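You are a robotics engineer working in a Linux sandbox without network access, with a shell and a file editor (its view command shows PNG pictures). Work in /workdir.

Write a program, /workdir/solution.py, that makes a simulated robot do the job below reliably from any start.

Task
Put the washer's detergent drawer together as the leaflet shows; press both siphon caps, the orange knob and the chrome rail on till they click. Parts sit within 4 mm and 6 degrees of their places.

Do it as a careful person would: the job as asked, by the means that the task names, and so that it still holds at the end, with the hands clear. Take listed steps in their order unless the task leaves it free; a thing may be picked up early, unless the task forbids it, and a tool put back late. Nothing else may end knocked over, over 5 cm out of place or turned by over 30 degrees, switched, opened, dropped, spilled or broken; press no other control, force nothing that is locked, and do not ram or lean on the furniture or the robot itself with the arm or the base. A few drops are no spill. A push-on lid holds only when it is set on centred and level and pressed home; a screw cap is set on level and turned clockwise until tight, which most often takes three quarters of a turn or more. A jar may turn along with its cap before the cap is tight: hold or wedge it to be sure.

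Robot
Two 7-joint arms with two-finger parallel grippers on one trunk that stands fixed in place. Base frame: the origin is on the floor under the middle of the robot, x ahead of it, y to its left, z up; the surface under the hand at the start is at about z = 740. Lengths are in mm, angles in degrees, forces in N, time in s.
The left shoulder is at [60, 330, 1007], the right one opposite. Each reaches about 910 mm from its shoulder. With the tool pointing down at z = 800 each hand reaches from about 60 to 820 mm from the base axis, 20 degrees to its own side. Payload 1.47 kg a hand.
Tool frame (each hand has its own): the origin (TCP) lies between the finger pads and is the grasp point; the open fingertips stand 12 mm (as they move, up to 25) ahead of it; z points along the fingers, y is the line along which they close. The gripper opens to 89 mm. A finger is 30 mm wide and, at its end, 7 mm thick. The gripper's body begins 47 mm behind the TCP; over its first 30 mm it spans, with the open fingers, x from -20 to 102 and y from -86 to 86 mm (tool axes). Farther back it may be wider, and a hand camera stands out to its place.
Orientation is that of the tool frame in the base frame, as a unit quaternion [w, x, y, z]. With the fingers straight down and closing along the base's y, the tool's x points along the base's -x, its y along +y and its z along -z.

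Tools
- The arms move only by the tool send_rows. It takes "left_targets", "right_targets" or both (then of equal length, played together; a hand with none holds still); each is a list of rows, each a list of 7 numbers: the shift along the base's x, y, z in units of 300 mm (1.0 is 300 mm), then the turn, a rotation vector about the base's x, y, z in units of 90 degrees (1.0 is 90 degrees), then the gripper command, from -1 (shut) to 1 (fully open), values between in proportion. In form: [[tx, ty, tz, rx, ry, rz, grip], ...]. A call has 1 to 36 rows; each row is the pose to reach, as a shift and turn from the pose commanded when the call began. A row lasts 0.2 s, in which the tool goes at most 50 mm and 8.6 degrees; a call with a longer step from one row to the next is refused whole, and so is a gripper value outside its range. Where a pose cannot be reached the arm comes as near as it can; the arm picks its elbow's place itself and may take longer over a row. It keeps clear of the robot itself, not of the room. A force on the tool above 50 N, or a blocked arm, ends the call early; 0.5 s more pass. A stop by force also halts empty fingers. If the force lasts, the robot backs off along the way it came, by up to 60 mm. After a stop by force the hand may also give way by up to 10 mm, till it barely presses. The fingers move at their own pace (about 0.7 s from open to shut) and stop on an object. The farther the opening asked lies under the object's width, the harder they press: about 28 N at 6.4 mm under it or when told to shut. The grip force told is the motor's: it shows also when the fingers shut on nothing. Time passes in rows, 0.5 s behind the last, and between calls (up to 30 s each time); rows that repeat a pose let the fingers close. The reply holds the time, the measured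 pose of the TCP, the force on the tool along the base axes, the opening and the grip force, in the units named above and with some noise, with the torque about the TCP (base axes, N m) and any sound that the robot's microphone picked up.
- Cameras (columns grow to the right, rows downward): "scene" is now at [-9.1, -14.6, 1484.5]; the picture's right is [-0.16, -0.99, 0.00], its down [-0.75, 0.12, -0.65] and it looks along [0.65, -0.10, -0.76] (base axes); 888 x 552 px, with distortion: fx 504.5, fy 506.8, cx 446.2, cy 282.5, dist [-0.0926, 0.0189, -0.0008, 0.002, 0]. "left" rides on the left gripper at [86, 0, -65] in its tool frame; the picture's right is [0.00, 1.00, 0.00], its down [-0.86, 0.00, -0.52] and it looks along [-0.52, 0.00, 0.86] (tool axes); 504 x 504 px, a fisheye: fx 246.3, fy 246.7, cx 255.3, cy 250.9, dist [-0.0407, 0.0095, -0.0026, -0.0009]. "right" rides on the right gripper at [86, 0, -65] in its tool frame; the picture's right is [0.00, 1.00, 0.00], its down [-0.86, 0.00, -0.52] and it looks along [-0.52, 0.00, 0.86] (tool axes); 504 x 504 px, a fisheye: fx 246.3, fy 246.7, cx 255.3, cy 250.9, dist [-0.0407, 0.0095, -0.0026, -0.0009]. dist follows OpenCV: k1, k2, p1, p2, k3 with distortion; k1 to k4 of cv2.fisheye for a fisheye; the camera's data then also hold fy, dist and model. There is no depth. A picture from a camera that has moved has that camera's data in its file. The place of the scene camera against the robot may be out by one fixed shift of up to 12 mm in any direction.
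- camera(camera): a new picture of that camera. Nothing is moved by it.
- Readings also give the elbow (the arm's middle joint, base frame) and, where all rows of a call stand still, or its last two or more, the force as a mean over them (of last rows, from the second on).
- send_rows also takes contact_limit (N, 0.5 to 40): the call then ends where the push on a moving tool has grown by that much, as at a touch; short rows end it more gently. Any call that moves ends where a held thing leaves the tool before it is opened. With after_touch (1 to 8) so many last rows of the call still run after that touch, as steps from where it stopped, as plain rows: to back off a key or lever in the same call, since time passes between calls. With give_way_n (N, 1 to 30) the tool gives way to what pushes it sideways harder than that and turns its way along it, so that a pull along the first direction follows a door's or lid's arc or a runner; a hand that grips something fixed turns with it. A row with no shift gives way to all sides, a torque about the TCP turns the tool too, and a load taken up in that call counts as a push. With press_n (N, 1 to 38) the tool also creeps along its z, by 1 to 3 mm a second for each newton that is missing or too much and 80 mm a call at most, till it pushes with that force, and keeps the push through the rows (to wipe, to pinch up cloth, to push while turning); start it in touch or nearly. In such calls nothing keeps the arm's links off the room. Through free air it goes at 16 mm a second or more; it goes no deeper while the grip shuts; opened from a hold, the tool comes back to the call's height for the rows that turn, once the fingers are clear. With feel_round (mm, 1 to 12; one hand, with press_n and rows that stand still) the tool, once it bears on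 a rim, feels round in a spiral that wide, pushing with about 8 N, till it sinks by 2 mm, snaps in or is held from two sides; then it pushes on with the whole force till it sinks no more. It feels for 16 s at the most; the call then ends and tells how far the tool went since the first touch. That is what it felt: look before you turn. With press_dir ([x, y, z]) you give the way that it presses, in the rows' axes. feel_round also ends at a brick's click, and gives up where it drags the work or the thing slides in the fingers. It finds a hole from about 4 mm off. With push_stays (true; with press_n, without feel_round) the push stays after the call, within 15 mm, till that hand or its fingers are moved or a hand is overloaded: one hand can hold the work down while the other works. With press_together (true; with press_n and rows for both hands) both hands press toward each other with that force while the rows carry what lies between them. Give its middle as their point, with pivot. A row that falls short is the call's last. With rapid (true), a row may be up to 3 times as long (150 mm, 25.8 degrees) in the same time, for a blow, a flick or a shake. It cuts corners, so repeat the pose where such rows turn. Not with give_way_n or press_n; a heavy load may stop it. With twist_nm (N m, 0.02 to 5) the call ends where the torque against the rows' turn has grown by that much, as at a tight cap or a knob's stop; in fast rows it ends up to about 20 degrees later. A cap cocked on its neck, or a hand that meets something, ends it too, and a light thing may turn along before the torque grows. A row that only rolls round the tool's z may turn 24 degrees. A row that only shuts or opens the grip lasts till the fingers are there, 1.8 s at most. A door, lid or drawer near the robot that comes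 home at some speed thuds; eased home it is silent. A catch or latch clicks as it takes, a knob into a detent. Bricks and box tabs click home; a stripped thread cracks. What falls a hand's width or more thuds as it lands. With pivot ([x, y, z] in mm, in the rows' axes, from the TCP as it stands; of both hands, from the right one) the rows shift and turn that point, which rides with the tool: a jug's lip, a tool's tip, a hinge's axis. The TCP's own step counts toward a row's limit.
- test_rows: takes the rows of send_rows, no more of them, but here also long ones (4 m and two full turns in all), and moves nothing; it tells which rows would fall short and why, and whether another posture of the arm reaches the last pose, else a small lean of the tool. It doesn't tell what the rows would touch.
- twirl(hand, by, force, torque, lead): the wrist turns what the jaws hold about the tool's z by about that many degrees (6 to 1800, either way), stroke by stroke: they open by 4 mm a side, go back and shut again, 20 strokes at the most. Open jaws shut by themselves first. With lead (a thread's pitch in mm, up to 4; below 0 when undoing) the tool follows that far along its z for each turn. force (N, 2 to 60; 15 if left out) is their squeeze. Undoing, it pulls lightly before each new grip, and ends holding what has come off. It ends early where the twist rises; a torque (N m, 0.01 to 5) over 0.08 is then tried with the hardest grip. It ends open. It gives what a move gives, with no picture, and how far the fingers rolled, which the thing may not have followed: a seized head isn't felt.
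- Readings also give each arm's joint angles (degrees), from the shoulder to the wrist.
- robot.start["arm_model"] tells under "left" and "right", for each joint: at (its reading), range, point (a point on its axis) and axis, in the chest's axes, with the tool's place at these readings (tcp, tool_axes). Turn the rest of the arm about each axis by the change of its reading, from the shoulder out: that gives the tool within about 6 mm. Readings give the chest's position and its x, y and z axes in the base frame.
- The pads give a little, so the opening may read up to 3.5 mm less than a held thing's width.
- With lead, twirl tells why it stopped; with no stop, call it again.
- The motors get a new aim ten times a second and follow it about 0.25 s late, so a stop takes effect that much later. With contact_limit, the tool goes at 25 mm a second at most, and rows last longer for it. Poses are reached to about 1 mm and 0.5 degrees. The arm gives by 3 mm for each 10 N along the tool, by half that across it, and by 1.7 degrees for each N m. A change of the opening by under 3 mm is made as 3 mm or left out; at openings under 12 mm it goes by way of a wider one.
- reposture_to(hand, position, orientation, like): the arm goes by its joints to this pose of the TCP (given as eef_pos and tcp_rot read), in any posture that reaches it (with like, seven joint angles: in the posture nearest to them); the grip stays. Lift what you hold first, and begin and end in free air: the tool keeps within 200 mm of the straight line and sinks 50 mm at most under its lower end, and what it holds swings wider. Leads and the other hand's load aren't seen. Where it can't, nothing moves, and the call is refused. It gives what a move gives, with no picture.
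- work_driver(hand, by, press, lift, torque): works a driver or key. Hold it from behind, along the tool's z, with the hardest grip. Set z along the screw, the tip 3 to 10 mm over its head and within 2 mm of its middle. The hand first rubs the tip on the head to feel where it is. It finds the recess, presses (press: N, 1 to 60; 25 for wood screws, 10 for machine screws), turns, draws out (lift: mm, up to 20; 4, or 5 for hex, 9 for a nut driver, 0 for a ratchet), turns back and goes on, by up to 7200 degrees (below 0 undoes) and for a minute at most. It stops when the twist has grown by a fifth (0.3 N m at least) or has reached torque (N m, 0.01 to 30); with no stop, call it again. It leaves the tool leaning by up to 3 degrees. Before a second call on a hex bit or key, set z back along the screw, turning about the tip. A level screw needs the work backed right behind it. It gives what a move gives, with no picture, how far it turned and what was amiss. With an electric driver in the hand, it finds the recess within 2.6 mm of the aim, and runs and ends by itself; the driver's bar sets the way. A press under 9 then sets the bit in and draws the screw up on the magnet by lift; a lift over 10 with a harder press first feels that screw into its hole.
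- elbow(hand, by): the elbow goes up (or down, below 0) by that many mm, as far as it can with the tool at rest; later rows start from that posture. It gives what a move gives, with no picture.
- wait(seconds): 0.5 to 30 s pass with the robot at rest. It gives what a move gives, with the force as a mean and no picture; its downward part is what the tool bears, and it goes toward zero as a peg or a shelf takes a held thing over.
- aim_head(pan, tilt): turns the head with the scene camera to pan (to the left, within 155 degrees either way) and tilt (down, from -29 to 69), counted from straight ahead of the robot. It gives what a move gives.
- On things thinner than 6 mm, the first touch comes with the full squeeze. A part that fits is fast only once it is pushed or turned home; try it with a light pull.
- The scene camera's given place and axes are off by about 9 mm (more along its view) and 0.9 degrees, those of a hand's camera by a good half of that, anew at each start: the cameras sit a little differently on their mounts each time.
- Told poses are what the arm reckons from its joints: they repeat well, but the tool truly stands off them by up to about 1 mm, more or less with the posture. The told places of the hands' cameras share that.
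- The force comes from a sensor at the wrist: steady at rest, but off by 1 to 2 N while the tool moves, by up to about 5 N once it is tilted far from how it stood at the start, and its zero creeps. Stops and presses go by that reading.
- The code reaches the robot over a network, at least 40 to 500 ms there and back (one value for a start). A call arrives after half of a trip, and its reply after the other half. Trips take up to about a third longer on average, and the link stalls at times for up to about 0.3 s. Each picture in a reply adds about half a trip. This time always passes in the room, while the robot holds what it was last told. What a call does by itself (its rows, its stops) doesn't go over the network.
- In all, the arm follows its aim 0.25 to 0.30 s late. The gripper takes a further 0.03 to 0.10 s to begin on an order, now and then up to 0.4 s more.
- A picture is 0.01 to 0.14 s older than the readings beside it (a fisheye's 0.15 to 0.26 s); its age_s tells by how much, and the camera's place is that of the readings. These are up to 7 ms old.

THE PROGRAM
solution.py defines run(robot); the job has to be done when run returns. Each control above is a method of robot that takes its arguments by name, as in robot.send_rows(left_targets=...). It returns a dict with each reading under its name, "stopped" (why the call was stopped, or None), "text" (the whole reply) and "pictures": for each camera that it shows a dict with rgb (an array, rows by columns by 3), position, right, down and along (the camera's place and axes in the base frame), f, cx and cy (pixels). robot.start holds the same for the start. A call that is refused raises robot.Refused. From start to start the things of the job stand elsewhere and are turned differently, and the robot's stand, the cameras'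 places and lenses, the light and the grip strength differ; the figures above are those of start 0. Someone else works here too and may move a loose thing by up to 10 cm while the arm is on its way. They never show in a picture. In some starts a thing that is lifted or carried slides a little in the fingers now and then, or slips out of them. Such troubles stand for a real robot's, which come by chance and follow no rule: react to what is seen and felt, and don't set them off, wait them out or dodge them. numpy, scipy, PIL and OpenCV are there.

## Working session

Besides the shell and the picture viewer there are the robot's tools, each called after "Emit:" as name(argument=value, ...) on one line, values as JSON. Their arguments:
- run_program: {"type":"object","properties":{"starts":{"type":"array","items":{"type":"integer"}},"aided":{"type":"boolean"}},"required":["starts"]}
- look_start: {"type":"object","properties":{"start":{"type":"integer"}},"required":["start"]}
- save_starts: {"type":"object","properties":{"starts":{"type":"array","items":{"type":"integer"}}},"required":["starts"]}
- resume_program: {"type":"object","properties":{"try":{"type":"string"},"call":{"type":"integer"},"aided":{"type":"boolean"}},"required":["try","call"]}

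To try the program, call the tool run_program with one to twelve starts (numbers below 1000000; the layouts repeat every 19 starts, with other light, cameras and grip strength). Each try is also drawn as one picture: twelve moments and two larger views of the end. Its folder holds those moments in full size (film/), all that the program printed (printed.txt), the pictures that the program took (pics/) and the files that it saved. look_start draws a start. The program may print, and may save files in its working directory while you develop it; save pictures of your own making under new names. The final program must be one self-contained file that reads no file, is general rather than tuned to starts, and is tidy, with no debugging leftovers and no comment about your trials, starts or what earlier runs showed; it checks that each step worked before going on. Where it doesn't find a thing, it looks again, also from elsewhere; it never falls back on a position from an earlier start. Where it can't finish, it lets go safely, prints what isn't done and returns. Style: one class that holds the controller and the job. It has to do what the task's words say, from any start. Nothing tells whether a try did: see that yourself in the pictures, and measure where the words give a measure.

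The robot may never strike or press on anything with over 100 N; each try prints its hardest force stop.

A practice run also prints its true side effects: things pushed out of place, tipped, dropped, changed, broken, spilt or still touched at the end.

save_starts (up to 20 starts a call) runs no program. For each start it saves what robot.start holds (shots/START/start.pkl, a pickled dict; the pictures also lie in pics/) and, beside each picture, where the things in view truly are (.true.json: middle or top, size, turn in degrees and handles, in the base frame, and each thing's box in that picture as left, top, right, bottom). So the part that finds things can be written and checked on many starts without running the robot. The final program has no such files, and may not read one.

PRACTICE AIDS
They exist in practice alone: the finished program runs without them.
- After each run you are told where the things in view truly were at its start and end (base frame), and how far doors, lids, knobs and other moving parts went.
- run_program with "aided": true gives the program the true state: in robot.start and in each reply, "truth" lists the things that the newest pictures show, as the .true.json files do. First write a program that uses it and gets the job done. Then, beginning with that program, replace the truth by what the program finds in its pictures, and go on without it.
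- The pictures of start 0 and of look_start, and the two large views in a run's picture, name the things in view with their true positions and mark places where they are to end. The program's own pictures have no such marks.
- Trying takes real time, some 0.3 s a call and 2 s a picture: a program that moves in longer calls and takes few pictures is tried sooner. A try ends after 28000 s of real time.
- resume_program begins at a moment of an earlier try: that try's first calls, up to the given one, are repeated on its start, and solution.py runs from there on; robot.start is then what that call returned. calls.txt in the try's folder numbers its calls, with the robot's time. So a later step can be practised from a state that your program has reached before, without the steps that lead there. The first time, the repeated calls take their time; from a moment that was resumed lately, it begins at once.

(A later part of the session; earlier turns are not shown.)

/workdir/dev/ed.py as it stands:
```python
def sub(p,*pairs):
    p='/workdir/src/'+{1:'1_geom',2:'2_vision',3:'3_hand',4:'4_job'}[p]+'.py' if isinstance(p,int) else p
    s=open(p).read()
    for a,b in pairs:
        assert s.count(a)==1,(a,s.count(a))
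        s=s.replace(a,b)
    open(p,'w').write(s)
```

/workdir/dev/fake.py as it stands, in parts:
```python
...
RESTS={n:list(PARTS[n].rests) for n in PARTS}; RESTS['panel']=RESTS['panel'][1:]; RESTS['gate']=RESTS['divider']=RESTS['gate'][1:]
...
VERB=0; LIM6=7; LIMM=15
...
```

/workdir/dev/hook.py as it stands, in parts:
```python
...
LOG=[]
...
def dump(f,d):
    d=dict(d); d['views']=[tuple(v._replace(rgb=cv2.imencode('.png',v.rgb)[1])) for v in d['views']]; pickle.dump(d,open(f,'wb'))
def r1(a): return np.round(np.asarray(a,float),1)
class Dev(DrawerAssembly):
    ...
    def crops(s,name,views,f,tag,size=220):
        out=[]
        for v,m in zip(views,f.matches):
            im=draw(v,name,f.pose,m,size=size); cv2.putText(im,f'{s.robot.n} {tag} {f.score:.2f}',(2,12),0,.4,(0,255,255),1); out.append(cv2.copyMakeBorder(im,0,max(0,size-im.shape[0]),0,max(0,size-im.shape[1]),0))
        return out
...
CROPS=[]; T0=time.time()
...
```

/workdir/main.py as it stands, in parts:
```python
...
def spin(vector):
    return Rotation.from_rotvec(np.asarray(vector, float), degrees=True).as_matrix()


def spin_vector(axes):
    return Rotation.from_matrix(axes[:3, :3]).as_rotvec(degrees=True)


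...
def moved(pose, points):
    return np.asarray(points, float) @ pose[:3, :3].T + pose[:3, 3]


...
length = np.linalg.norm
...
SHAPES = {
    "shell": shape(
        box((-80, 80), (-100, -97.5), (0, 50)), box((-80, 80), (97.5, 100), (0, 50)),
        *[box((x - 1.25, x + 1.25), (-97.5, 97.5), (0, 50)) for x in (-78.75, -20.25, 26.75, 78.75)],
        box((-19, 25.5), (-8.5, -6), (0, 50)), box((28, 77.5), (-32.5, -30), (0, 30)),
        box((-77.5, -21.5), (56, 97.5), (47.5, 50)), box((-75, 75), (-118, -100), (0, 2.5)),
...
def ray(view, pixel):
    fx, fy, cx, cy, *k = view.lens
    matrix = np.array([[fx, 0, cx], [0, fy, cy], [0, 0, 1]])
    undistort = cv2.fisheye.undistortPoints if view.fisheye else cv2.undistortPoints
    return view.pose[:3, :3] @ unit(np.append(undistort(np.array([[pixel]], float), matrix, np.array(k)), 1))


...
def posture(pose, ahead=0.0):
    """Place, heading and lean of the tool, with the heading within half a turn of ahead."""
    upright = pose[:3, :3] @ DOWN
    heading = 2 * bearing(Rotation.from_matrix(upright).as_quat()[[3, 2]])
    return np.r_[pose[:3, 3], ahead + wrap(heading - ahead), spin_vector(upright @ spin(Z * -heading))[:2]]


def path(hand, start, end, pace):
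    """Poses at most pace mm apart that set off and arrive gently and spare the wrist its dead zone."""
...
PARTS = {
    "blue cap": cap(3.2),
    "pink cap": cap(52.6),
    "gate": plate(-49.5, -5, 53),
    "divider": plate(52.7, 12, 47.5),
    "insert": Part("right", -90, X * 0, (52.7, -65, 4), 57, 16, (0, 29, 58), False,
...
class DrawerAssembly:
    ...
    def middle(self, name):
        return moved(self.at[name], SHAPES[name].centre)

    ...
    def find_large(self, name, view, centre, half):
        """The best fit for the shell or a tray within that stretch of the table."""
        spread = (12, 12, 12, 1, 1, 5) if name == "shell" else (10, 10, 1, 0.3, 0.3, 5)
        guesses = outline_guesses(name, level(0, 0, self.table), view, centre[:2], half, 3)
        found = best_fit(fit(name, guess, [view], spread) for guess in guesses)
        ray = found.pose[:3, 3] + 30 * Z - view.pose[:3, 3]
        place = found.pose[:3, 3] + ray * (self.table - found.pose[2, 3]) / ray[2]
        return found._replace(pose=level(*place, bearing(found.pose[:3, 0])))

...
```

```bash
cd /workdir && sed -n 400,800p src/4_job.py
```

```text
            self.reset_arm(hand)
        view = self.survey()
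        for side in HANDS:
            self.at[f"{side} tray"] = self.find_large(f"{side} tray", view, (620, 260 * SIDE[side]), (200, 200)).pose
        self.bench = self.find_bench(view)

    def find_bench(self, view):
        """The nearest place at which the finished drawer has bare table all round it."""
        image, valid, grid = from_above(view, (450, 0), (300, 500), self.table, 5)
        shell = cv2.dilate(outline_mask(view, [moved(self.at["shell"], SHAPES["shell"].corners)]), np.ones((9, 9)))
        white = np.median(pixels_of("shell", self.at["shell"], view), axis=0)
        bare = valid & (length(chroma(image) - chroma(white) - WOOD, axis=-1) < 0.17)
        taken = np.float32(~bare & (sample(shell, project(view, grid)) == 0))
        taken = cv2.blur(cv2.morphologyEx(taken, cv2.MORPH_OPEN, np.ones((3, 3))), (63, 51), anchor=(34, 19))
        return grid.reshape(-1, 3)[np.argmin(20000 * taken + length((grid[..., :2] - (430, 0)) * (1, 3), axis=-1))]

    def bring_shell(self):
        """Sets the shell down at the place of work, its front toward the right hand."""
        hand = self.hand_for(self.middle("shell"))
        for _ in range(3):
            view = self.find_shell(hand)
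            shell = self.at["shell"]
            if length((shell[:3, 3] - self.bench)[:2]) < 30 and abs(bearing(shell[:3, 0])) < 10:
                return
            self.travel(hand, self.tips_at(CROSS_WALL + Z * 45), gap=24)
            self.align(hand, [view, self.picture(hand)])
            self.move(hand, self.tips_at(CROSS_WALL + Z * 36), pace=20)
            if self.touch(hand, Z * -36, 6, pace=4):
                raise Setback("the fingers landed on the shell")
            self.grip(hand, 0)
            goal = shifted(level(*self.bench) @ inverse(self.at["shell"]) @ self.tool(hand), Z * 35)
            held = inverse(self.tool(hand)) @ self.at["shell"]
            try:
                self.move(hand, shifted(self.tool(hand), Z * 35), pace=12)
                self.move(hand, frame(goal[:3, 3], self.tool(hand)[:3, :3]), pace=25)
                self.move(hand, goal)
            finally:
                self.touch(hand, Z * -45, 4, pace=4)
                self.set_shell(self.tool(hand) @ held)
                self.grip(hand, 24)
        raise Setback("the shell does not stay at the place of work")

    def feel_table(self):
        """Takes the table's height from a light touch on the shell's walls."""
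        hand = self.hand_near("shell")
        self.travel(hand, self.tips_at(WALL_JOINT + Z * 14), gap=0)
        if not self.touch(hand, Z * -26, 3):
            raise Setback("the shell is not under the fingers")
        self.table = self.tool(hand)[2, 3] - fingertip(0) - WALL_JOINT[2]
        self.set_shell(self.at["shell"])

    def calibrate(self, hand):
        """Takes views of the shell from all round, to learn the hand's camera by them."""
        self.park(OTHER[hand])
        views = []
        for heading, pitch, aside in ((-90, 0, (60, 0)), (-30, 31, (-30, -70)), (30, -10, (-30, 70)), (90, 0, (60, 0))):
            self.travel(hand, looking_at(moved(self.at["shell"], (*aside, 50)), 220, heading, pitch), gap=OPEN)
            views.append(self.picture(hand))
        self.align(hand, views)
        self.white[hand] = np.median(np.vstack([pixels_of("shell", self.at["shell"], view) for view in views]), axis=0)

    def align(self, hand, views):
        """Finds the shell's place and the camera's seat on its mount together, from views from different sides."""
        singles = [fit("shell", self.at["shell"], [view], (15, 15, 15, 2, 2, 5), reaches=(16, 8, 5, 3, 2))
                   for view in views]
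        matches = [single.matches[0] for single in singles]
        guess = level(*singles[0].pose[:2, 3], self.table, bearing(singles[0].pose[:3, 0]))

        def state(x):
            return nudged(guess, x[:6], guess[:3, 3]), frame(x[6:9], spin(x[9:]))

        def residuals(x):
            shell, mount = state(x)
            return np.concatenate([misses(view._replace(pose=view.pose @ mount), shell, match)
                                   for view, match in zip(views, matches)])

        x = np.zeros(12)
        for scale in (10, 2, 0.6):
            x = solve(residuals, x, np.array([30, 30, 0.03, 0.02, 0.02, 5, 5, 5, 10, 1, 1, 1]),
                      np.concatenate([match.weights for match in matches]), scale)
        if min(single.score for single in singles) < 0.5 or np.mean(np.abs(residuals(x)) < 1) < 0.7:
            raise Setback("the views of the shell do not agree")
        shell, change = state(x)
        self.set_shell(shell)
        self.mount[hand] = self.mount[hand] @ change

    # ------------------------------------------------------------ taking a part

    def release_height(self, name, held, width):
        """How far above its seat the fingers still have room to let go of the part; None if nowhere."""
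        return next((early for early in range(0, PARTS[name].early + 1, 2) if self.room(
            shifted(self.seat(name), Z * early) @ inverse(held), width + 5, ["shell", *self.fitted]) > 1), None)

    def can_put_in(self, hand, name, held, width):
        """Whether a part so held can be set in its seat without leaning toward the other hand."""
        tool = self.seat(name) @ inverse(held)
        return (placeable(held) and stretch(hand, tool) < REACH - 20 and tool[1, 2] * SIDE[hand] < 0.3
                and self.release_height(name, held, width) is not None)

    def passing(self, giver, name, held, width):
        """How the other hand best takes a part that is held so; None if its fingers find no room."""
        for grasp in sorted(takings(giver, name, held), key=lambda grasp: grasp.cost):
            opening = min(grasp.width + 18, OPEN)
            if (all(apart(grasp.tool @ frame(Z * -back), opening, width) > 1.2 for back in (0, 15, 45))
                    and all(apart(shifted(grasp.tool, Z * back), grasp.width, width + 16) > 1.2 for back in (0, 15, 45))
                    and (grasp.then == "put down" or self.can_put_in(grasp.hand, name, grasp.held, grasp.width))):
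                return grasp._replace(opening=opening)
        return None

    def choose_grasp(self, name, hands):
        """The easiest grasp that keeps the fingers off everything else, there and in what follows."""
        around = [other for other in self.at if other != name]
        follows = {"put in": self.can_put_in, "hand over": self.passing, "put down": lambda *_: True}
        options = [grasp for hand in hands for grasp in grasps(name, hand, self.at[name], self.tool(hand))]
        for grasp in sorted(options, key=lambda grasp: grasp.cost):
            if any(length((grasp.tool - missed)[:3, 3]) < 5 and length(spin_vector(grasp.tool @ inverse(missed))) < 10
                   for missed in self.missed) or self.room(grasp.tool, grasp.width, around) < 1.2:
                continue
            opening = next((gap for gap in (min(grasp.width + 18, OPEN), grasp.width + 10) if all(
                self.room(grasp.tool @ frame(Z * -back), gap, self.at) > 1.2 for back in (0, 12, 30, 60))), None)
            if opening and follows[grasp.then](grasp.hand, name, grasp.held, grasp.width):
                return grasp._replace(opening=opening)
        self.missed.clear()
        raise Setback(f"there is no room to take the {name}")

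    def take(self, name):
        """Picks the part up, after a last look from just above it."""
        grasp = self.choose_grasp(name, HANDS)
        hand = grasp.hand
        self.make_way(hand, self.middle(name))
        try:
            for _ in range(4):
                self.travel(hand, grasp.tool @ frame(Z * -HOVER), gap=grasp.opening)
                if not self.observe(self.picture(hand), self.middle(name), name):
                    raise Setback(f"the {name} is gone from where it was")
                grasp = self.choose_grasp(name, [hand])
                change = inverse(self.tool(hand)) @ grasp.tool @ frame(Z * -HOVER)
                if length(change[:3, 3]) < 15 and length(spin_vector(change)) < 15:
                    break
            else:
                raise Setback(f"the {name} is seen in a new place each time")
            self.move(hand, grasp.tool @ frame(Z * -30), gap=grasp.opening, pace=20)
            self.close_on(hand, name, grasp.tool, grasp.held, grasp.width)
        except Setback:
            self.missed.append(grasp.tool)
            raise
        self.missed.clear()
        del self.at[name]
        self.move(hand, shifted(self.tool(hand), Z * 22), pace=6)

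    def close_on(self, hand, name, tool, held, width):
        """Goes the last of the way to the grasp by touch, and shuts the fingers on the part."""
        self.touch(hand, (tool - self.tool(hand))[:3, 3], 5, pace=4)
        short = (inverse(self.tool(hand)) @ tool)[:3, 3]
        if length(short) > 4:
            raise Setback(f"the fingers met something on the way to the {name}")
        self.grip(hand, width - 10)
        if not -4 < self.gap(hand) - width < 2.5:
            raise Setback(f"the fingers did not close on the {name}")
        self.held = Hold(hand, name, shifted(held, short * [1, 0, 1]), self.gap(hand))

    def middle_ground(self):
        """A point of the bare table between the trays."""
        return np.array([max(self.bench[0] + 170, 540), np.mean([self.at[f"{side} tray"][1, 3] for side in HANDS]),
                         self.table])

    def laid_at(self, spot):
        """The tool pose that has the held part level just over the spot, facing as in the shell if the wrist allows."""
        hand, name, held, _ = self.held
        axes, model = DOWN @ held[:3, :3], SHAPES[name]
        up = max(np.vstack([axes.T, -axes.T]), key=lambda axis: axis[2])
        if name in ROUND and abs(axes[2, 2]) < 0.7:
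            up = Z - axes[:, 2] * axes[2, 2]
        ahead = bearing(spot - SHOULDER[hand])
        heading = ahead + np.clip(wrap(-bearing(axes[:, 0]) - ahead), -TWIST, TWIST) if axes[2, 2] > 0.7 else 0
        goal = frame(axes=spin(Z * heading) @ spin(turn_onto(up, Z)) @ DOWN) @ held
        goal = shifted(goal, spot - moved(goal, model.centre))
        return shifted(goal, Z * (self.table + 14 - moved(goal, model.corners)[:, 2].min())) @ inverse(held)

    def put_down(self):
        """Puts any held part on the bare table, between the trays or else beside the shell."""
        if not self.held:
            return
        hand, name = self.held[:2]
        sign, radius = SIDE[hand], np.ptp(SHAPES[name].corners, axis=0).max() / 2 + 45
        spots = [self.middle_ground() + (x, y * sign, 0) for x, y in product((0, 30, 60), (0, 30, 60, -30))]
        spots += [self.bench + (0, y * sign, 0) for y in range(190, 340, 20)]
        taken = [faces for other, pose in self.at.items() for faces in planes_at(pose, SHAPES[other].planes)]
        spot = max(spots, key=lambda spot: (stretch(hand, self.laid_at(spot)) < REACH - 15,
                                            min(clearance(np.array([spot + 3 * Z]), taken)[0], radius)))
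        self.park(OTHER[hand])
        self.travel(hand, self.laid_at(spot))
        self.touch(hand, Z * -22, 2)
        self.fallen.add(name)
        self.release(16)

    def release(self, margin):
        hand, name = self.held[:2]
        self.at[name], self.held = self.held_pose(), None
        self.grip(hand, self.gap(hand) + margin)
        self.move(hand, shifted(self.tool(hand), Z * 25), pace=10)

    def let_go(self):
        """Lowers a part that cannot be carried anywhere onto what lies under it."""
        if self.held:
            self.touch(self.held.hand, Z * (self.table - self.held_pose()[2, 3] - 100), 3, pace=8)
            self.release(16)

    def hand_over(self, grasp):
        """Passes the held part to the other hand, which takes it by its top in that grasp."""
        giver, name, held, _ = self.held
        taker, axes = grasp.hand, meeting_axes(giver, grasp.tool)
        wanted = inverse(held) @ grasp.tool
        meeting = frame(self.middle_ground() - axes @ moved(held, SHAPES[name].centre), axes)
        lift = max((self.above(hand, pose) - pose)[2, 3] for hand, pose in ((giver, meeting), (taker, meeting @ grasp.tool)))
        self.park(taker)
        self.travel(giver, shifted(meeting, Z * lift))
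        try:
            for back in (110, 45):
                self.move(taker, self.held_pose() @ wanted @ frame(Z * -back), grasp.opening, pace=back * 0.4)
                self.find_in_hand([self.picture(hand) for hand in HANDS])
            self.move(taker, self.held_pose() @ wanted @ frame(Z * -30), pace=15)
            self.close_on(taker, name, self.held_pose() @ wanted, grasp.held, grasp.width)
        finally:
            idle = giver if self.holding(taker) else taker
            self.grip(idle, self.gap(idle) + 16)
            self.move(idle, self.tool(idle) @ frame(Z * -70), pace=15)
            self.park(idle)

    def fetch(self, name):
        """Ends with the part held so that it can be put in; takes a new grip on it as often as that needs."""
        for _ in range(6):
            if not self.held:
                self.search(name)
                self.take(name)
            if self.can_put_in(*self.held):
                return
            grasp = self.passing(*self.held)
            if grasp:
                self.hand_over(grasp)
            else:
                self.put_down()
        raise Setback(f"the {name} cannot be taken the right way up")

    # ------------------------------------------------------------ fitting a part

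    def watch(self, hand, point):
        """Turns the hand's camera on that point of the shell, from the hand's own side."""
        self.travel(hand, looking_at(moved(self.at["shell"], point), 290, 90 * SIDE[hand], -29), gap=OPEN)

    def measure(self):
        """Measures the held part against the shell with both hands' cameras."""
        views = [self.picture(hand) for hand in HANDS]
        covers = planes_at(self.held_pose(), SHAPES[self.held.name].planes)
        self.refit_shell(views, covers)
        shell, covers = self.at["shell"], covers + self.planes("shell")
        seen = [fit("shell", shell, [view], (0.7, 0.7, 0.7, 0.1, 0.1, 0.2), covers, reaches=(3, 2)) for view in views]
        self.find_in_hand([view._replace(pose=shell @ inverse(found.pose) @ view.pose)
                           for view, found in zip(views, seen)])

    def over_seat(self, height):
        """The tool pose that holds the part square over its seat, its underside at that height in the shell."""
        name = self.held.name
        return shifted(self.seat(name), Z * (height - PARTS[name].seat[2])) @ inverse(self.held.pose)

    def line_up(self):
        """Brings the held part to just above its seat, till the pictures show it there."""
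        hand, entry = self.held.hand, PARTS[self.held.name].entry
        for _ in range(4):
            self.measure()
            if not placeable(self.held.pose):
                raise Setback(f"the {self.held.name} sits the wrong way round in the fingers")
            goal, tool = self.over_seat(entry), self.tool(hand)
            self.move(hand, goal, pace=15)
            if length((goal - tool)[:3, 3] * [1, 1, 0.2]) < 1.5 and length(spin_vector(goal @ inverse(tool))) < 1.5:
                return

    def put_in(self):
        """Lowers the held part into its seat by touch, and lets go only once it is in."""
        hand, name, _, width = self.held
        part, watcher = PARTS[name], OTHER[hand]
        self.park(watcher)
        self.travel(hand, self.above(hand, self.over_seat(part.entry)))
        self.watch(watcher, (*part.seat[:2], part.entry + 15))
        for nudge in NUDGES:
            self.line_up()
            if any(nudge):
                self.move(hand, shifted(self.over_seat(part.entry), self.at["shell"][:3, :2] @ nudge), pace=10)
            early = self.release_height(name, self.held.pose, width) or 0
            self.touch(hand, Z * (part.seat[2] + (early or -7) - part.entry), 12)
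            proud = (self.held_pose() - self.seat(name))[2, 3]
            if proud < -5:
                raise Setback(f"there is nothing under the {name} to take it")
            if proud < early + 6.5:
                self.release(6)
                self.fitted.append(name)
                self.at[name] = self.seat(name)
                return
            self.move(hand, self.over_seat(part.entry), pace=10)
        self.put_down()
        raise Setback(f"the {name} does not go in")

    def press(self, name):
        """Feels with shut fingers how high the part stands, and pushes it home: if it snaps on, till it clicks."""
        part, hand = PARTS[name], self.hand_near(name)
        top = moved(frame(part.seat), part.top)
        self.home.discard(name)
        self.travel(hand, self.tips_at(top + Z * 32), gap=0)
        self.refit_shell([self.picture(hand)])
        home = self.tips_at(top)
        self.move(hand, shifted(home, Z * (part.early + 10)), pace=15)
        touched = self.touch(hand, Z * -(part.early + 18), 4)
        for _ in range(3):
            proud = (self.tool(hand) - home)[2, 3]
            if not touched or proud < -3:
                break
            if proud < 2.5 and (self.clicked or not part.snaps):
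                self.home.add(name)
                return self.move(hand, shifted(home, Z * 25), pace=12)
            # The arm yields outward under the push; the slant makes up for that.
            touched = self.touch(hand, 32 * (0.18 * inward(hand, home) - Z), 38 if part.snaps and proud < 4 else 15, 1.5)
        self.fitted.remove(name)
        self.fallen.add(name)
        raise Setback(f"the {name} is not home")

    def fit_part(self, name):
        if name not in self.fitted:
            self.fetch(name)
            self.clicked = False
            self.put_in()
        self.press(name)

    def inspect(self):
        """Looks at the drawer from both sides, and feels for every part that does not show in its seat."""
        self.put_down()
        for hand in sorted(HANDS, key=lambda hand: abs(self.tool(hand)[1, 3])):
            self.watch(hand, (0, 0, 50))
        views = [self.picture(hand) for hand in HANDS]
        self.refit_shell(views)
        for name in [name for name in self.fitted if name in self.home]:
            found = fit(name, self.seat(name), views, (3, 3, 3, 2, 2, 2), self.planes(name))
            off = length(moved(found.pose, SHAPES[name].centre) - self.middle(name))
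            if (found.score < 0.35 or off > 4) and not (name == "panel" and "rail" in self.fitted):
                self.clicked = True
                self.press(name)

    # ------------------------------------------------------------ the whole job

    def stand_back(self):
        """Lets go of whatever the fingers have met and takes both arms to their waiting places."""
        for hand in HANDS:
            if not self.holding(hand) and self.opening[hand] < self.gap(hand) - 1:
                self.grip(hand, self.gap(hand) + 10)
        for hand in sorted(HANDS, key=self.holding):
            self.rise(hand)
            self.reset_arm(hand)

    def persist(self, step, *arguments):
        """Does the step; after a setback it stands back, finds the shell again and begins the step afresh."""
        for attempt in range(ATTEMPTS):
            try:
                if attempt:
                    self.stand_back()
                if attempt and self.bench is not None:
                    self.find_shell(OTHER[self.held.hand] if self.held else self.hand_for(self.middle("shell")))
                return step(*arguments)
            except (Setback, self.robot.Refused) as setback:
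                print(f"Setback: {setback}.")
        raise Setback

    def prepare(self):
        for step in (self.look_around, self.bring_shell, self.feel_table):
            self.persist(step)
        first = self.hand_near("shell")
        for hand in (first, OTHER[first]):
            self.persist(self.calibrate, hand)

    def assemble(self):
        """Fits the parts in their order, and does again what the last look shows to have come undone."""
        for _ in range(ROUNDS):
            with suppress(Setback):
                for name in self.missing():
                    self.persist(self.fit_part, name)
            self.persist(self.inspect)
            if not self.missing():
                return

    def run(self):
        with suppress(Setback):
            self.prepare()
            self.assemble()
        for step in (self.put_down, self.let_go, self.stand_back):
            with suppress(Setback, self.robot.Refused):
                step()
        print(f"Not done: {', '.join(self.missing())}." if self.missing() else "The drawer is put together.")


def run(robot):
    DrawerAssembly(robot).run()
```

```bash
cd /workdir && cat dev/fake.py dev/hook.py dev/wrapper.py dev/ksim.py dev/ed.py; cat fk.sh dk.sh pr.sh sm.sh build.sh
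```

```text
"kinematics-only run of the whole job"
from ksim import *
import main,io,contextlib,time
class Refused(Exception): pass
class Bot:
    Refused=Refused
    def __init__(s,st):
        s.q={h:np.array(st[f'{h}_joint angles'],float) for h in HANDS}; s.gap={h:89. for h in HANDS}; s.t=0; s.log=[]; s.start=s.read(); s.job=None; s.min6=180; s.marg=180
    def read(s,text=''):
        r=dict(text=text,stopped=None,time=s.t)
        for h in HANDS:
            P=FK(h,s.q[h]); r[f'{h}_eef_pos']=P[:3,3]; r[f'{h}_tcp_rot']=np.roll(Rotation.from_matrix(P[:3,:3]).as_quat(),1); r[f'{h}_finger_gap']=s.gap[h]; r[f'{h}_joint angles']=s.q[h]
        return r
    def send_rows(s,contact_limit=None,**k):
        (key,rows),=k.items(); h=key.split('_')[0]; A=FK(h,s.q[h]); last=A; j=s.job
        if len(rows)>36: raise Refused('too many rows')
        s.t+=.2*len(rows)+.9
        s.gap[h]=j.held.width if j.holding(h) and j.opening[h]<j.held.width else j.opening[h]
        for r in rows:
            P=frame(A[:3,3]+np.array(r[:3])*300,spin(np.array(r[3:6])*90)@A[:3,:3]); d=(P-last)[:3,3]; w=spin_vector(P@inverse(last))
            if length(d)>50.01 or length(w)>8.61: raise Refused(f'long step {length(d):.0f} {length(w):.1f}')
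            n=1+int(max(length(d)/20,length(w)/4))
            for i in range(n): s.q[h]=step(h,s.q[h],nudged(last,np.r_[d,w]*(i+1)/n,last[:3,3]),it=2 if i==n-1 else 1)
            last=P; Q=FK(h,s.q[h]); q=s.q[h]
            if j.bench is not None:
                if q[5]<s.min6: s.min6=q[5]; s.w6=(h,where(),posture(Q).round())
                if kin2.margin(q)<s.marg: s.marg=kin2.margin(q); s.wm=(h,where(),q.round(),posture(Q).round())
            if length((Q-P)[:3,3])>3 or length(spin_vector(Q@inverse(P)))>2:
                print('   short',h,where(),q.round(),posture(P).round()); return s.read('out of reach')
            if not contact_limit and len(rows)>2: j.check(h,Q)
        return s.read()
    def reposture_to(s,hand,position,orientation,like):
        R=Rotation.from_quat(np.roll(orientation,-1)).as_matrix(); qs=kin2.ik(hand,np.array(position),R); q=qs[np.argmin(length(qs-like,axis=1))]
        s.q[hand]=step(hand,q,frame(position,R)); s.t+=4; return s.read()
def where():
    f=sys._getframe(); n=[]
    while f:
        if f.f_code.co_filename.endswith('main.py'): n.append(f.f_code.co_name)
        f=f.f_back
    return '<'.join(x for x in n if x not in('send','move','persist','run','assemble','fit_part'))
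class Fake(DrawerAssembly):
    drops=(); hits=None
    def check(s,h,P):
        if s.bench is None or 'bring_shell' in (w:=where()): return
        o=OTHER[h]; O=FK(o,s.robot.q[o])
        if length((O-P)[:3,3])<450:
            a,b=gripper(round(s.robot.gap[h])),gripper(round(s.robot.gap[o])); c=clearance(moved(inverse(O)@P,a.points),b.planes).min()
            if c<(1 if 'hand_over' in w else 25) and (w,'hands') not in s.hits: s.hits.add((w,'hands')); print('   hands near',w,round(c),h,posture(P).round(),posture(O).round())
        if P[2,3]>s.table+140: return
        at,s.at=s.at,s.world
        for n in s.world:
            if not(s.held and s.held.name==n) and s.room(P,s.robot.gap[h],[n])<-1.5 and (w,n) not in s.hits: s.hits.add((w,n)); print('   gripper hits',n,w,round(s.room(P,s.robot.gap[h],[n])))
        s.at=at
    def picture(s,c): return None
    def look_around(s):
        for h in HANDS: s.reset_arm(h)
        s.at.update({n:s.world[n] for n in('shell','left tray','right tray')}); s.bench=s.bench0
    def find_shell(s,hand): s.travel(hand,overlooking(hand,moved(s.at['shell'],Z*50),230),gap=OPEN)
    def set_shell(s,p): super().set_shell(p); s.world['shell']=s.at['shell']
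    def align(s,*a): pass
    def refit_shell(s,*a): pass
    def measure(s): pass
    def find_in_hand(s,v): pass
    def observe(s,hand,centre,wanted):
        for n in PARTS:
            if n not in s.fitted and length((moved(s.world[n],SHAPES[n].centre)-centre)[:2])<200 and (n!='rail' or n==wanted): s.at[n]=s.world[n]
        return .9*(length((moved(s.world[wanted],SHAPES[wanted].centre)-centre)[:2])<200)
    def touch(s,hand,shift,force,pace=2):
        w=sys._getframe(1).f_code.co_name; z=s.tool(hand)[2,3]; stop=None
        if w=='feel_table': stop=790+fingertip(0)-z
        if w=='bring_shell' and force==4: stop=-35
        if w in('put_down','let_go'): stop=s.table-moved(s.held_pose(),SHAPES[s.held.name].corners)[:,2].min()
        if w=='put_in': stop=(s.seat(s.held.name)-s.held_pose())[2,3]
        if w=='press': l=sys._getframe(1).f_locals; stop=l['home'][2,3]-z; s.clicked=True
        hit=stop is not None and stop>shift[2]
        super().touch(hand,Z*stop if hit else shift,force,pace); return hit
    def close_on(s,hand,name,tool,held,width):
        s.touch(hand,(tool-s.tool(hand))[:3,3],5,pace=4); s.opening[hand]=width-10; s.robot.gap[hand]=width; s.reading=s.robot.read(); s.held=Hold(hand,name,held,width); s.lifts+=1
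        if VERB: print('  grasp',name,hand,posture(tool).round(),width,s.robot.q[hand].round())
    def release(s,m):
        n=s.held.name; s.world[n]=s.held_pose()
        if m<10: s.world[n]=s.seat(n)
        elif 'cap' in n and abs(s.world[n][2,2])<.5: pass
        super().release(m)
    def put_in(s):
        n=s.held.name
        if n in s.drops:
            s.drops.remove(n); s.rise(s.held.hand); p=s.held_pose(); s.robot.gap[s.held.hand]=0; s.opening[s.held.hand]=0; s.held=None; s.fallen.add(n)
            turn=RESTS[n][s.rng.integers(len(RESTS[n]))]; t=s.rng.uniform(0,.8); c=s.origin[n][:3,3]*(1-t)+t*s.seat(n)[:3,3]
            s.world[n]=scatter(s,n,turn,lambda:c+s.rng.normal(0,50,3)); s.at[n]=s.world[n]
            print('  dropped',n,turn,moved(s.world[n],SHAPES[n].centre).round(),round(bearing(s.world[n][:3,0])),round(bearing(s.world[n][:3,2]))); raise Setback('drop')
        super().put_in()
    def calibrate(s,hand):
        with contextlib.suppress(AttributeError): super().calibrate(hand)
    def inspect(s):
        with contextlib.suppress(AttributeError): super().inspect()
RESTS={n:list(PARTS[n].rests) for n in PARTS}; RESTS['panel']=RESTS['panel'][1:]; RESTS['gate']=RESTS['divider']=RESTS['gate'][1:]
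for n in PARTS:
    if 'cap' in n: RESTS[n]=RESTS[n][:1]*4+RESTS[n]
def scatter(s,n,turn,spot):
    at,s.at=s.at,s.world
    while True:
        c=spot(); P=level(c[0],c[1],0,s.rng.uniform(0,360))@resting(n,turn); P=s.settled(n,P); pts=moved(P,SHAPES[n].points)
        if c[0]<s.bench0[0]-130: continue
        if all(clearance(moved(inverse(Q),pts+Z*.5),SHAPES[m].planes).min()>(0 if 'tray' in m else 2) for m,Q in s.world.items() if m!=n) and not(np.abs(moved(inverse(s.world['shell']),c)[:2])<(80,100)).all(): s.at=at; return P
VERB=0; LIM6=7; LIMM=15
def trial(seed,drops=(),parts=None):
    lay=seed%19; st=pickle.load(open(f'/workdir/shots/{lay}/start.pkl','rb')); T=truth(lay); bot=Bot(st); j=Fake(bot); bot.job=j; j.hits=set(); j.lifts=0
    j.rng=np.random.default_rng(seed); W=j.world={}
    for side,ref,off in (('right','rail',(0,-15)),('left','knob',(-70,-50))):
        t=T.get(f'{side} tray'); W[f'{side} tray']=level(*t['centre'][:2],740,t['yaw']) if t else level(*T[ref]['centre'][:2],740,T[ref]['yaw'])@frame((off[0]*-1,off[1]*(1 if side=='right' else -1),0))
    W['shell']=level(*T['shell']['centre'][:2],740,T['shell']['yaw'])@frame((0,9,0))
    for n in PARTS:
        if 'cap' not in n: W[n]=tpose(n,T[n]) if n in T else W['left tray']@frame((-70,-50,4))
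    j.bench0=np.array([min(430,min(moved(W[f'{h} tray'],TRAY.corners)[:,0].min() for h in HANDS)-j.rng.uniform(125,170)),j.rng.uniform(-35,10),740])
    for n in PARTS:
        if 'cap' in n: W[n]=scatter(j,n,PARTS[n].rests[0],lambda:moved(W['left tray'],(j.rng.uniform(-100,100),j.rng.uniform(-95,45),0)))
    j.origin=dict(W); j.drops=list(drops); out=io.StringIO(); t0=time.time()
    if parts is not None:
        for n in PARTS:
            if n==parts[0]: break
            j.pre=getattr(j,'pre',[])+[n]
    with contextlib.redirect_stdout(out):
        if parts is None: j.run()
        else:
            j.look_around(); j.set_shell(level(*j.bench)); j.fitted=list(getattr(j,'pre',[])); j.set_shell(j.at['shell']); W.update({n:j.seat(n) for n in j.fitted})
            try:
                for n in parts: j.persist(j.fit_part,n)
            except Setback: print('FAILED')
    o=[l for l in out.getvalue().split('\n') if l and 'put together' not in l and 'Setback: drop' not in l]
    if VERB or bot.min6<LIM6: o.append(f'  J6 {bot.w6}')
    if VERB or bot.marg<LIMM: o.append(f'  margin {bot.wm}')
    print(f'{seed} bench {j.bench0[0]:.0f} t={bot.t:.0f} lifts {j.lifts} minJ6 {bot.min6:.0f} margin {bot.marg:.0f} cpu {time.time()-t0:.0f}',*list(dict.fromkeys(o))[:30 if VERB else 9],sep='\n ' if len(o)>1 else ' ',flush=True)
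if __name__=='__main__':
    a=sys.argv; VERB='-v' in a; a=[x for x in a if x!='-v']
    for seed in range(int(a[1]),int(a[2])):
        trial(seed,a[4].split(',') if len(a)>4 else (),a[3].split(',') if len(a)>3 and a[3]!='all' else None)
"dev wrapper: logs calls, keeps overlays of fits, saves the state at checkpoints, can force drops"
from dv import *
import main,time,traceback,os
LOG=[]
_fit=main.fit
def fit_logged(name,guess,views,*a,**k):
    f=_fit(name,guess,views,*a,**k); LOG.append((name,views,f)); del LOG[:-30]; return f
main.fit=fit_logged
class Spy:
    def __init__(s,r,n=0): s.r=r; s.n=n; s.Refused=r.Refused; s.start=r.start; s.t=r.start['time']
    def __getattr__(s,k):
        def call(**kw):
            out=getattr(s.r,k)(**kw); s.n+=1; s.t=out.get('time',s.t)
            txt=' | '.join(l for l in out['text'].split('\n') if l and not l.startswith(('time','left_','right_','chest','head pan','left joints','right joints','stops so far')))
            if k!='camera' and txt and ('changed by as much' not in txt[:160] or 'heard' in txt): print(f'  [{s.n} t={s.t}]',txt[:22] if 'changed by as much' in txt else txt[:200]+str(out.get('left_joint angles') if 'left_targets' in kw else out.get('right_joint angles'))*('reach' in txt))
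            return out
        return call
def dump(f,d):
    d=dict(d); d['views']=[tuple(v._replace(rgb=cv2.imencode('.png',v.rgb)[1])) for v in d['views']]; pickle.dump(d,open(f,'wb'))
def r1(a): return np.round(np.asarray(a,float),1)
class Dev(DrawerAssembly):
    now=None; drops=(); drop_rows=(2,9); rng=np.random.default_rng()
    def save(s,tag):
        pickle.dump({k:v for k,v in s.__dict__.items() if k not in('robot','reading')},open(f'state_{s.robot.n}.pkl','wb')); print(f'== {tag}: call {s.robot.n} t={s.robot.t} real={time.time()-T0:.0f} cpu={time.process_time():.0f}')
    def crops(s,name,views,f,tag,size=220):
        out=[]
        for v,m in zip(views,f.matches):
            im=draw(v,name,f.pose,m,size=size); cv2.putText(im,f'{s.robot.n} {tag} {f.score:.2f}',(2,12),0,.4,(0,255,255),1); out.append(cv2.copyMakeBorder(im,0,max(0,size-im.shape[0]),0,max(0,size-im.shape[1]),0))
        return out
    def locate(s,name,view,centre,thorough):
        f=super().locate(name,view,centre,thorough)
        if thorough:
            print(f'  {s.robot.n} locate',name,round(f.score,2),None if f.pose is None else f'{r1(moved(f.pose,SHAPES[name].centre))} x{bearing(f.pose[:3,0]):.0f} z{bearing(f.pose[:3,2]):.0f} tilt{angle_between(f.pose[:3,2],Z):.0f}')
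            if f.pose is not None and (f.score<.7 or name in s.fallen): CROPS.extend(s.crops(name,[view],f,'loc'))
        return f
    def find_large(s,name,*a):
        f=super().find_large(name,*a); print(f'  {s.robot.n} large',name,round(f.score,2),r1(f.pose[:3,3]),round(bearing(f.pose[:3,0]))); return f
    def refit_shell(s,views,covers=()):
        b=s.at['shell']
        try: super().refit_shell(views,covers)
        finally: s.sh=(round(float(LOG[-1][2].score),2),r1((s.at['shell']-b)[:2,3]))
        if len(views)==1 and (s.sh[0]<.7 or length(s.sh[1])>2): print(f'  {s.robot.n} refit',*s.sh)
    def find_in_hand(s,views):
        n=s.held.name; b=s.held.pose; del LOG[:]
        dump(f'meas_{s.robot.n}.pkl',dict(views=views,held=tuple(s.held),tool=s.tool(s.held.hand),at=dict(s.at),fitted=list(s.fitted)))
        try: super().find_in_hand(views)
        finally:
            f=min([l[2] for l in LOG if l[0]==n],key=lambda f:length(f.pose-s.held_pose()) if s.held else -f.score); CROPS.extend(s.crops(n,views,f,'hand'))
            d=inverse(s.seat(n))@f.pose
            print(f'  {s.robot.n} hand {n} {f.score:.2f} shell',*s.sh,'off',r1(d[:3,3]),r1(spin_vector(d)),'slid',r1((s.held.pose-b)[:3,3]) if s.held else None)
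    def align(s,hand,views):
        super().align(hand,views); print('  cal',hand,show(s.mount[hand]),show(s.at['shell']))
    def inspect(s):
        del LOG[:]; s.save('inspect')
        try: super().inspect()
        finally:
            for n,views,f in LOG:
                if n in PARTS and len(views)==2:
                    d=inverse(s.seat(n))@f.pose; print(f'  inspect {n} {f.score:.2f}',r1(d[:3,3]),r1(spin_vector(d))); CROPS.extend(s.crops(n,views,f,'insp'))
    def close_on(s,hand,name,tool,held,width):
        try: super().close_on(hand,name,tool,held,width)
        finally: print(f'  {s.robot.n} close',name,hand,r1(posture(tool)),width,s.gap(hand))
    def release(s,margin):
        if margin<10: d=inverse(s.seat(s.held.name))@s.held_pose(); print(f'  {s.robot.n} release',r1(d[:3,3]))
        super().release(margin)
    def touch(s,hand,shift,force,pace=2):
        t=super().touch(hand,shift,force,pace)
        if force==12 and s.held: print(f'  {s.robot.n} down',t,r1((inverse(s.seat(s.held.name))@s.held_pose())[:3,3]))
        elif s.opening[hand]==0 and not s.held: print(f'  {s.robot.n} touch',force,t,round(s.tool(hand)[2,3]-fingertip(0)-s.table,1),r1(s.reading[f'{hand}_force']))
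        return t
    def send(s,hand,poses,**o):
        if s.holding(hand) and s.held.name in s.drops and length((poses[-1]-s.tool(hand))[:2,3])>100:
            s.drops=list(s.drops); s.drops.remove(s.held.name); k=min(int(s.rng.integers(*s.drop_rows)),len(poses)-2); start=s.tool(hand)
            rows=[np.r_[(p-start)[:3,3]/300,spin_vector(p@inverse(start))/90,2*(s.opening[hand] if i<k-2 else min(89,s.held.width+8))/OPEN-1].tolist() for i,p in enumerate(poses[:k+1])]
            s.reading=s.robot.send_rows(**{f'{hand}_targets':rows}); print('  forced drop at row',k,r1(s.tool(hand)[:3,3]))
            poses=[s.tool(hand)]*3; o={}
        super().send(hand,poses,**o)
    def fit_part(s,name):
        if s.now!=name: s.now=name; s.save(name)
        return super().fit_part(name)
CROPS=[]; T0=time.time()
def finish():
    for k in range(0,len(CROPS),40): sheet(f'fits{k//40}.png',[CROPS[i:i+8] for i in range(k,min(k+40,len(CROPS)),8)])
def start(robot,state=None):
    n=int(state.split('_')[-1][:-4]) if state else 0
    j=Dev(Spy(robot,n))
    if state: j.__dict__.update(pickle.load(open(state,'rb')))
    return j
def go(robot,parts=None,drops=(),state=None):
    j=start(robot,state); j.drops=drops; real=sys.stdout; sys.stdout=open('log.txt','w',buffering=1)
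    try:
        if parts is None: j.run()
        else:
            if not state: j.prepare()
            for n in parts:
                try: j.persist(j.fit_part,n)
                except Setback as e:
                    print('FAILED',n,e)
                    if j.held: j.put_down()
            j.stand_back()
    except Exception: traceback.print_exc(file=sys.stdout)
    finish(); print(f'end t={j.robot.t} real={time.time()-T0:.0f} cpu={time.process_time():.0f}'); sys.stdout.close(); sys.stdout=real
    print(*[l.strip()[:110] for l in open('log.txt') if re.search('Setback|Error|Not done|together|FAILED',l)][-8:],sep='\n')
import sys; sys.path.insert(0,'/workdir/dev')
from hook import *
def run(robot): go(robot)
"model of the robot's local IK"
from dv import *
import kin2
def FK(h,q): p,R,_,_=kin2.fk(h,q); return frame(p,R)
def jac(h,q):
    Q=q+np.vstack([np.zeros(7),np.eye(7)*.01]); p,R,_,_=kin2.fk(h,Q)
    D=R[1:]@R[0].T
    w=np.stack([D[:,2,1]-D[:,1,2],D[:,0,2]-D[:,2,0],D[:,1,0]-D[:,0,1]],1)/2
    return np.c_[(p[1:]-p[0])/1000,w].T/np.radians(.01),p[0],R[0]
def step(h,q,P,W=np.ones(7),it=4,gain=0.,home=None):
    q=np.array(q,float)
    for k in range(it):
        J,p,R=jac(h,q); e=np.r_[(P[:3,3]-p)/1000,np.radians(spin_vector(P[:3,:3]@R.T))]
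        Jw=J*W; inv=(Jw*W).T@np.linalg.inv(Jw@Jw.T+1e-5*np.eye(6)); d=inv@e
        if gain and k==0: d+=(np.eye(7)-inv@J)@np.radians(home-q)*gain
        q=np.clip(q+np.degrees(d*min(1,.3/(np.abs(d).max()+1e-9))),kin2.LO,kin2.HI)
    return q
def sub(p,*pairs):
    p='/workdir/src/'+{1:'1_geom',2:'2_vision',3:'3_hand',4:'4_job'}[p]+'.py' if isinstance(p,int) else p
    s=open(p).read()
    for a,b in pairs:
        assert s.count(a)==1,(a,s.count(a))
        s=s.replace(a,b)
    open(p,'w').write(s)
#!/bin/bash
# fk.sh first last [parts] [drops]: fake runs on two cpus
m=$(( ($1+$2)/2 )); cd /workdir
OMP_NUM_THREADS=1 python3 dev/fake.py $1 $m $3 $4 > /tmp/f1.txt 2>&1 &
OMP_NUM_THREADS=1 python3 dev/fake.py $m $2 $3 $4 > /tmp/f2.txt 2>&1; wait
cat /tmp/f1.txt /tmp/f2.txt | sed -E 's/ +short (left|right) reset_arm<prepare \[[^]]*\] \[[^]]*\]//; s/array//g; s/ +/ /g; s/\. / /g' | grep -v '^ *$' | cut -c1-200
#!/bin/bash
# dk.sh part first last: fake runs with a drop of that part; shows only troubled ones
cd /workdir; m=$(( ($2+$3)/2 ))
OMP_NUM_THREADS=1 python3 dev/fake.py $2 $m "$1" "$1" > /tmp/f1.txt 2>&1 &
OMP_NUM_THREADS=1 python3 dev/fake.py $m $3 "$1" "$1" > /tmp/f2.txt 2>&1; wait
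cat /tmp/f1.txt /tmp/f2.txt | python3 -c "
import sys,re
t=sys.stdin.read(); t=re.sub(r' +short \w+ reset_arm \[[^]]*\] \[[^]]*\]\n?','',t); t=re.sub(r'\n +margin .{0,12}reset_arm.*','',t); t=re.sub(r'[ ]+',' ',t).replace('. ',' ').replace('array','')
bl=re.split(r'\n(?=\d+ bench)',t); bad=[b for b in bl if re.search(r'short|Setback|hits|near|FAILED|margin [(]|Trace',b)]
for b in bad[:${4:-5}]: print(b[:700])
print('$1: troubled',len(bad),'failed',t.count('FAILED'),'lifts',''.join(re.search(r'lifts (\d+)',b).group(1)+' ' for b in bl if 'lifts' in b))
"
#!/bin/bash
for d in /workdir/runs/$1*; do echo "## $d"; cut -c1-${2:-260} $d/log.txt | grep -v -E '^(left_|right_|chest|head pan|left j|right j|    )'; done
#!/bin/bash
# short summary of a run's logs
for d in /workdir/runs/$1*; do echo "$(basename $d): $(grep -E "^==|down |close|Setback|thud|reach|large shell" $d/log.txt | sed -E 's/: call.*//; s/^ +[0-9]+ //; s/ +/ /g; s/close [a-z ]+(left|right) /\1/; s/down (True|False) //; s/large shell.*/S/; s/^ \[[0-9]+ t=[0-9.]+\] (.{0,40}).*/{\1}/' | sed -E 's/(l|r)(eft|ight)\[.*\] ([0-9.]+) ([0-9.]+)/\1\3/; s/^\[.* ([-0-9.]+) ?\]$/v\1/; s/== //' | tr '\n' ' ')"; done
#!/bin/bash
cd /workdir; cat src/[0-9]*.py > main.py; python3 -c "import ast;ast.parse(open('main.py').read())"
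```

```bash
cd /workdir && python3 - <<'EOF'
import sys; sys.path.insert(0,'dev')
from ed import sub
sub('/workdir/dev/fake.py',
("""    def observe(s,hand,centre,wanted):
        for n in PARTS:
            if n not in s.fitted and length((moved(s.world[n],SHAPES[n].centre)-centre)[:2])<200 and (n!='rail' or n==wanted): s.at[n]=s.world[n]
        return .9*(length((moved(s.world[wanted],SHAPES[wanted].centre)-centre)[:2])<200)
""","""    def observe(s,view,centre,wanted):
        for n in PARTS:
            if n not in s.fitted and length((moved(s.world[n],SHAPES[n].centre)-centre)[:2])<200 and (n!='rail' or n==wanted) and (n not in s.fallen or n in s.at): s.at[n]=s.world[n]
        return wanted and .9*(length((moved(s.world[wanted],SHAPES[wanted].centre)-centre)[:2])<200)
    def sightings(s,name,view,centre):
        c=moved(s.world[name],SHAPES[name].centre); return [c] if length((c-centre)[:2])<200 else []
    def patches(s,*a): return []
    def guesses(s,*a): return []
    def examine(s,name,spot):
        super().examine(name,spot); s.at[name]=s.world[name]; return True
"""),
("""RESTS={n:list(PARTS[n].rests) for n in PARTS}; RESTS['panel']=RESTS['panel'][1:]; RESTS['gate']=RESTS['divider']=RESTS['gate'][1:]
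for n in PARTS:
    if 'cap' in n: RESTS[n]=RESTS[n][:1]*4+RESTS[n]
""","""RESTS={'blue cap':[Y*86]*4+[X*0,X*180],'gate':[X*85,X*-85,X*85,X*180,Y*90],'insert':[X*90,Y*90,X*90,Y*90,X*180,X*0],'knob':[X*0,X*180,X*90],'cover':[X*0,X*0,spin_vector(spin(X*180)@spin(Y*38))],'panel':[X*90,X*-90,X*-80],'rail':[X*0]}
RESTS['pink cap']=RESTS['blue cap']; RESTS['divider']=RESTS['gate']
"""),
("PARTS[n].rests[0]","PARTS[n].rest"),
("""        if VERB: print('  grasp',name,hand,posture(tool).round(),width,s.robot.q[hand].round())""","""        if VERB: print('  grasp',name,hand,posture(tool).round(),width,s.robot.q[hand].round())"""),
)
sub('/workdir/dev/hook.py',
("""    def locate(s,name,view,centre,thorough):
        f=super().locate(name,view,centre,thorough)
        if thorough:
""","""    def examine(s,name,spot):
        del LOG[:]; ok=super().examine(name,spot); L=[l for l in LOG if l[0]==name and len(l[1])>1]
        print(f'  {s.robot.n} examine',name,r1(spot),ok,[round(float(l[2].score),2) for l in L][-8:],ok and f'{r1(s.middle(name))} x{r1(s.at[name][:3,0])} z{r1(s.at[name][:3,2])}')
        if L:
            l=min(L,key=lambda l:length(l[2].pose-s.at[name]) if ok else -l[2].score); CROPS.extend(s.crops(name,l[1],l[2],'exam')); dump(f'exam_{s.robot.n}.pkl',dict(views=l[1],name=name,spot=spot,at=dict(s.at),fitted=list(s.fitted),table=s.table))
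        return ok
    def choose_grasp(s,name,hands):
        t=time.process_time(); g=super().choose_grasp(name,hands)
        if len(hands)>1: print(f'  {s.robot.n} grasp',name,g.hand,g.then,round(g.cost),r1(posture(g.tool)),g.width,g.opening,f'cpu {time.process_time()-t:.1f}')
        return g
    def hand_over(s,g):
        print(f'  {s.robot.n} hand_over',g.then,g.width,g.opening); super().hand_over(g)
    def put_down(s):
        if s.held: print(f'  {s.robot.n} put_down',s.held.name)
        super().put_down()
    def observe(s,view,centre,wanted):
        s.wanted=wanted; return super().observe(view,centre,wanted)
    def locate(s,name,view,centre):
        f=super().locate(name,view,centre)
        if name==s.wanted:
"""),
)
sub(4,("""        ray = found.pose[:3, 3] + 30 * Z - view.pose[:3, 3]
        place = found.pose[:3, 3] + ray * (self.table - found.pose[2, 3]) / ray[2]
""","""        sight = found.pose[:3, 3] + 30 * Z - view.pose[:3, 3]
        place = found.pose[:3, 3] + sight * (self.table - found.pose[2, 3]) / sight[2]
"""))
EOF
./build.sh; time python3 dev/fake.py 0 1 -v 2>&1 | cut -c1-220
```

```text
0 bench 367 t=633 lifts 11 minJ6 10 margin 20 cpu 6
   grasp blue cap left [572. 338. 778. -67.  -0.   0.] 19 [ -6.  24.   5. 119.  -4.  37. -66.]
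   grasp blue cap right [543. -74. 886. -27.  43.   6.] 26 [  4.  20.  11. 114.  51.  55.   8.]
   grasp pink cap left [640. 156. 772. -97.   0.   0.] 19 [ 12.  40.   6.  94.  -5.  47. -77.]
   grasp pink cap right [543. -74. 888. -47.  43.   6.] 26 [ 19.  19.  -6. 113.  56.  59.  25.]
   grasp gate left [710. 157. 814. -97.   0.   0.] 12 [-12.  60.  48.  66. -43.  71. -63.]
   grasp divider left [725. 276. 814. -97.   0.   0.] 12 [ -7.  50.  18.  70. -15.  62. -85.]
   grasp insert right [ 614. -249.  810.  -99.    0.    0.] 60 [ 35.  32. -30. 105.  21.  48.  94.]
   grasp cover right [ 594. -383.  781.   -9.    0.    0.] 30 [ -2.  28.  -4. 113.   3.  40.   1.]
   grasp knob left [617. 299. 773. -12.   0.   0.] 24 [ -3.  32.   7. 107.  -6.  41.  -5.]
   grasp panel right [ 732. -337.  823.  -99.    0.    0.] 13.5 [  8.  50. -15.  68.  12.  63.  92.]
   grasp rail right [ 673. -329.  771.  -99.    0.    0.] 22 [ 18.  44. -23.  91.  21.  50.  87.]
   J6 ('right', 'travel<look_down<find_resting<search<fetch', array([ 619., -327.,  910.,    0.,    0.,  -31.]))
   margin ('right', 'travel<watch<put_in', array([ 18., -40.,  -5., 161.,  31.,  56.,  88.]), array([ 317., -173.,  941.,  -90.,   29.,    0.]))
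real	0m6.577s
user	0m6.272s
sys	0m0.161s
```

```bash
cd /workdir; time ./fk.sh 0 38 | grep -v -E 'cpu [0-9]+ *$' | head -70; grep -h bench /tmp/f1.txt /tmp/f2.txt | awk '{print $6}' | sort | uniq -c
```

```text
 Setback: there is no room to take the blue cap.
 Not done: blue cap, pink cap, gate, divider, insert, cover, knob, panel, rail.
5 bench 409 t=675 lifts 12 minJ6 5 margin 30 cpu 7 J6 ('right', 'travel<examine<search<fetch', ([523., -99., 886., 10., 8., -38.]))
6 bench 332 t=634 lifts 11 minJ6 9 margin 15 cpu 5 margin ('right', 'travel<watch<put_in', ([ 28., -51., -11., 166., 23., 56., 98.]), ([ 283., -169., 941., -90., 29., 0.]))
10 bench 311 t=633 lifts 11 minJ6 8 margin 13 cpu 5 margin ('right', 'travel<watch<put_in', ([ 5., -57., 8., 168., 38., 68., 86.]), ([ 262., -176., 941., -90., 29., 0.]))
 margin ('right', 'travel<watch<put_in', ([ -1., -57., 15., 167., 44., 72., 82.]), ([ 263., -169., 941., -90., 29., 0.]))
15 bench 377 t=668 lifts 12 minJ6 5 margin 16 cpu 7 J6 ('right', 'travel<examine<search<fetch', ([ 491., -105., 886., 11., 9., -37.]))
21 bench 314 t=631 lifts 11 minJ6 8 margin 13 cpu 5 margin ('right', 'travel<watch<put_in', ([ 14., -54., 5., 168., 36., 62., 92.]), ([ 264., -158., 941., -90., 29., 0.]))
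24 bench 430 t=625 lifts 11 minJ6 13 margin 32 cpu 5 short left reset_arm<straighten<make_way<hand_for<look_down<find_resting<search<fetch [-65 13 106 133 -16 51 51.] [389 63 890 -0 -0 -0.]
 short right rise<travel<bring_shell<prepare [-37 -11 86 142 17 39 35.] [326 -32 837 0 -0 -0.]
 Setback: the right hand does not reach that far.
27 bench 324 t=630 lifts 11 minJ6 9 margin 14 cpu 5 margin ('right', 'travel<watch<put_in', ([ 22., -53., -6., 167., 27., 59., 95.]), ([ 274., -171., 941., -90., 29., 0.]))
 short left travel<park<hand_over<fetch [-86 8 105 125 23 50 56.] [495 114 954 51 -26 0.]
 Setback: the left hand does not reach that far.
 short left travel<park<hand_over<fetch [-92 9 103 128 27 51 -63.] [501 165 943 -58 -30 -0.]
 Setback: the left hand does not reach that far.
      1 0
     32 11
      5 12
real	2m18.076s
user	3m54.816s
sys	0m0.245s
```

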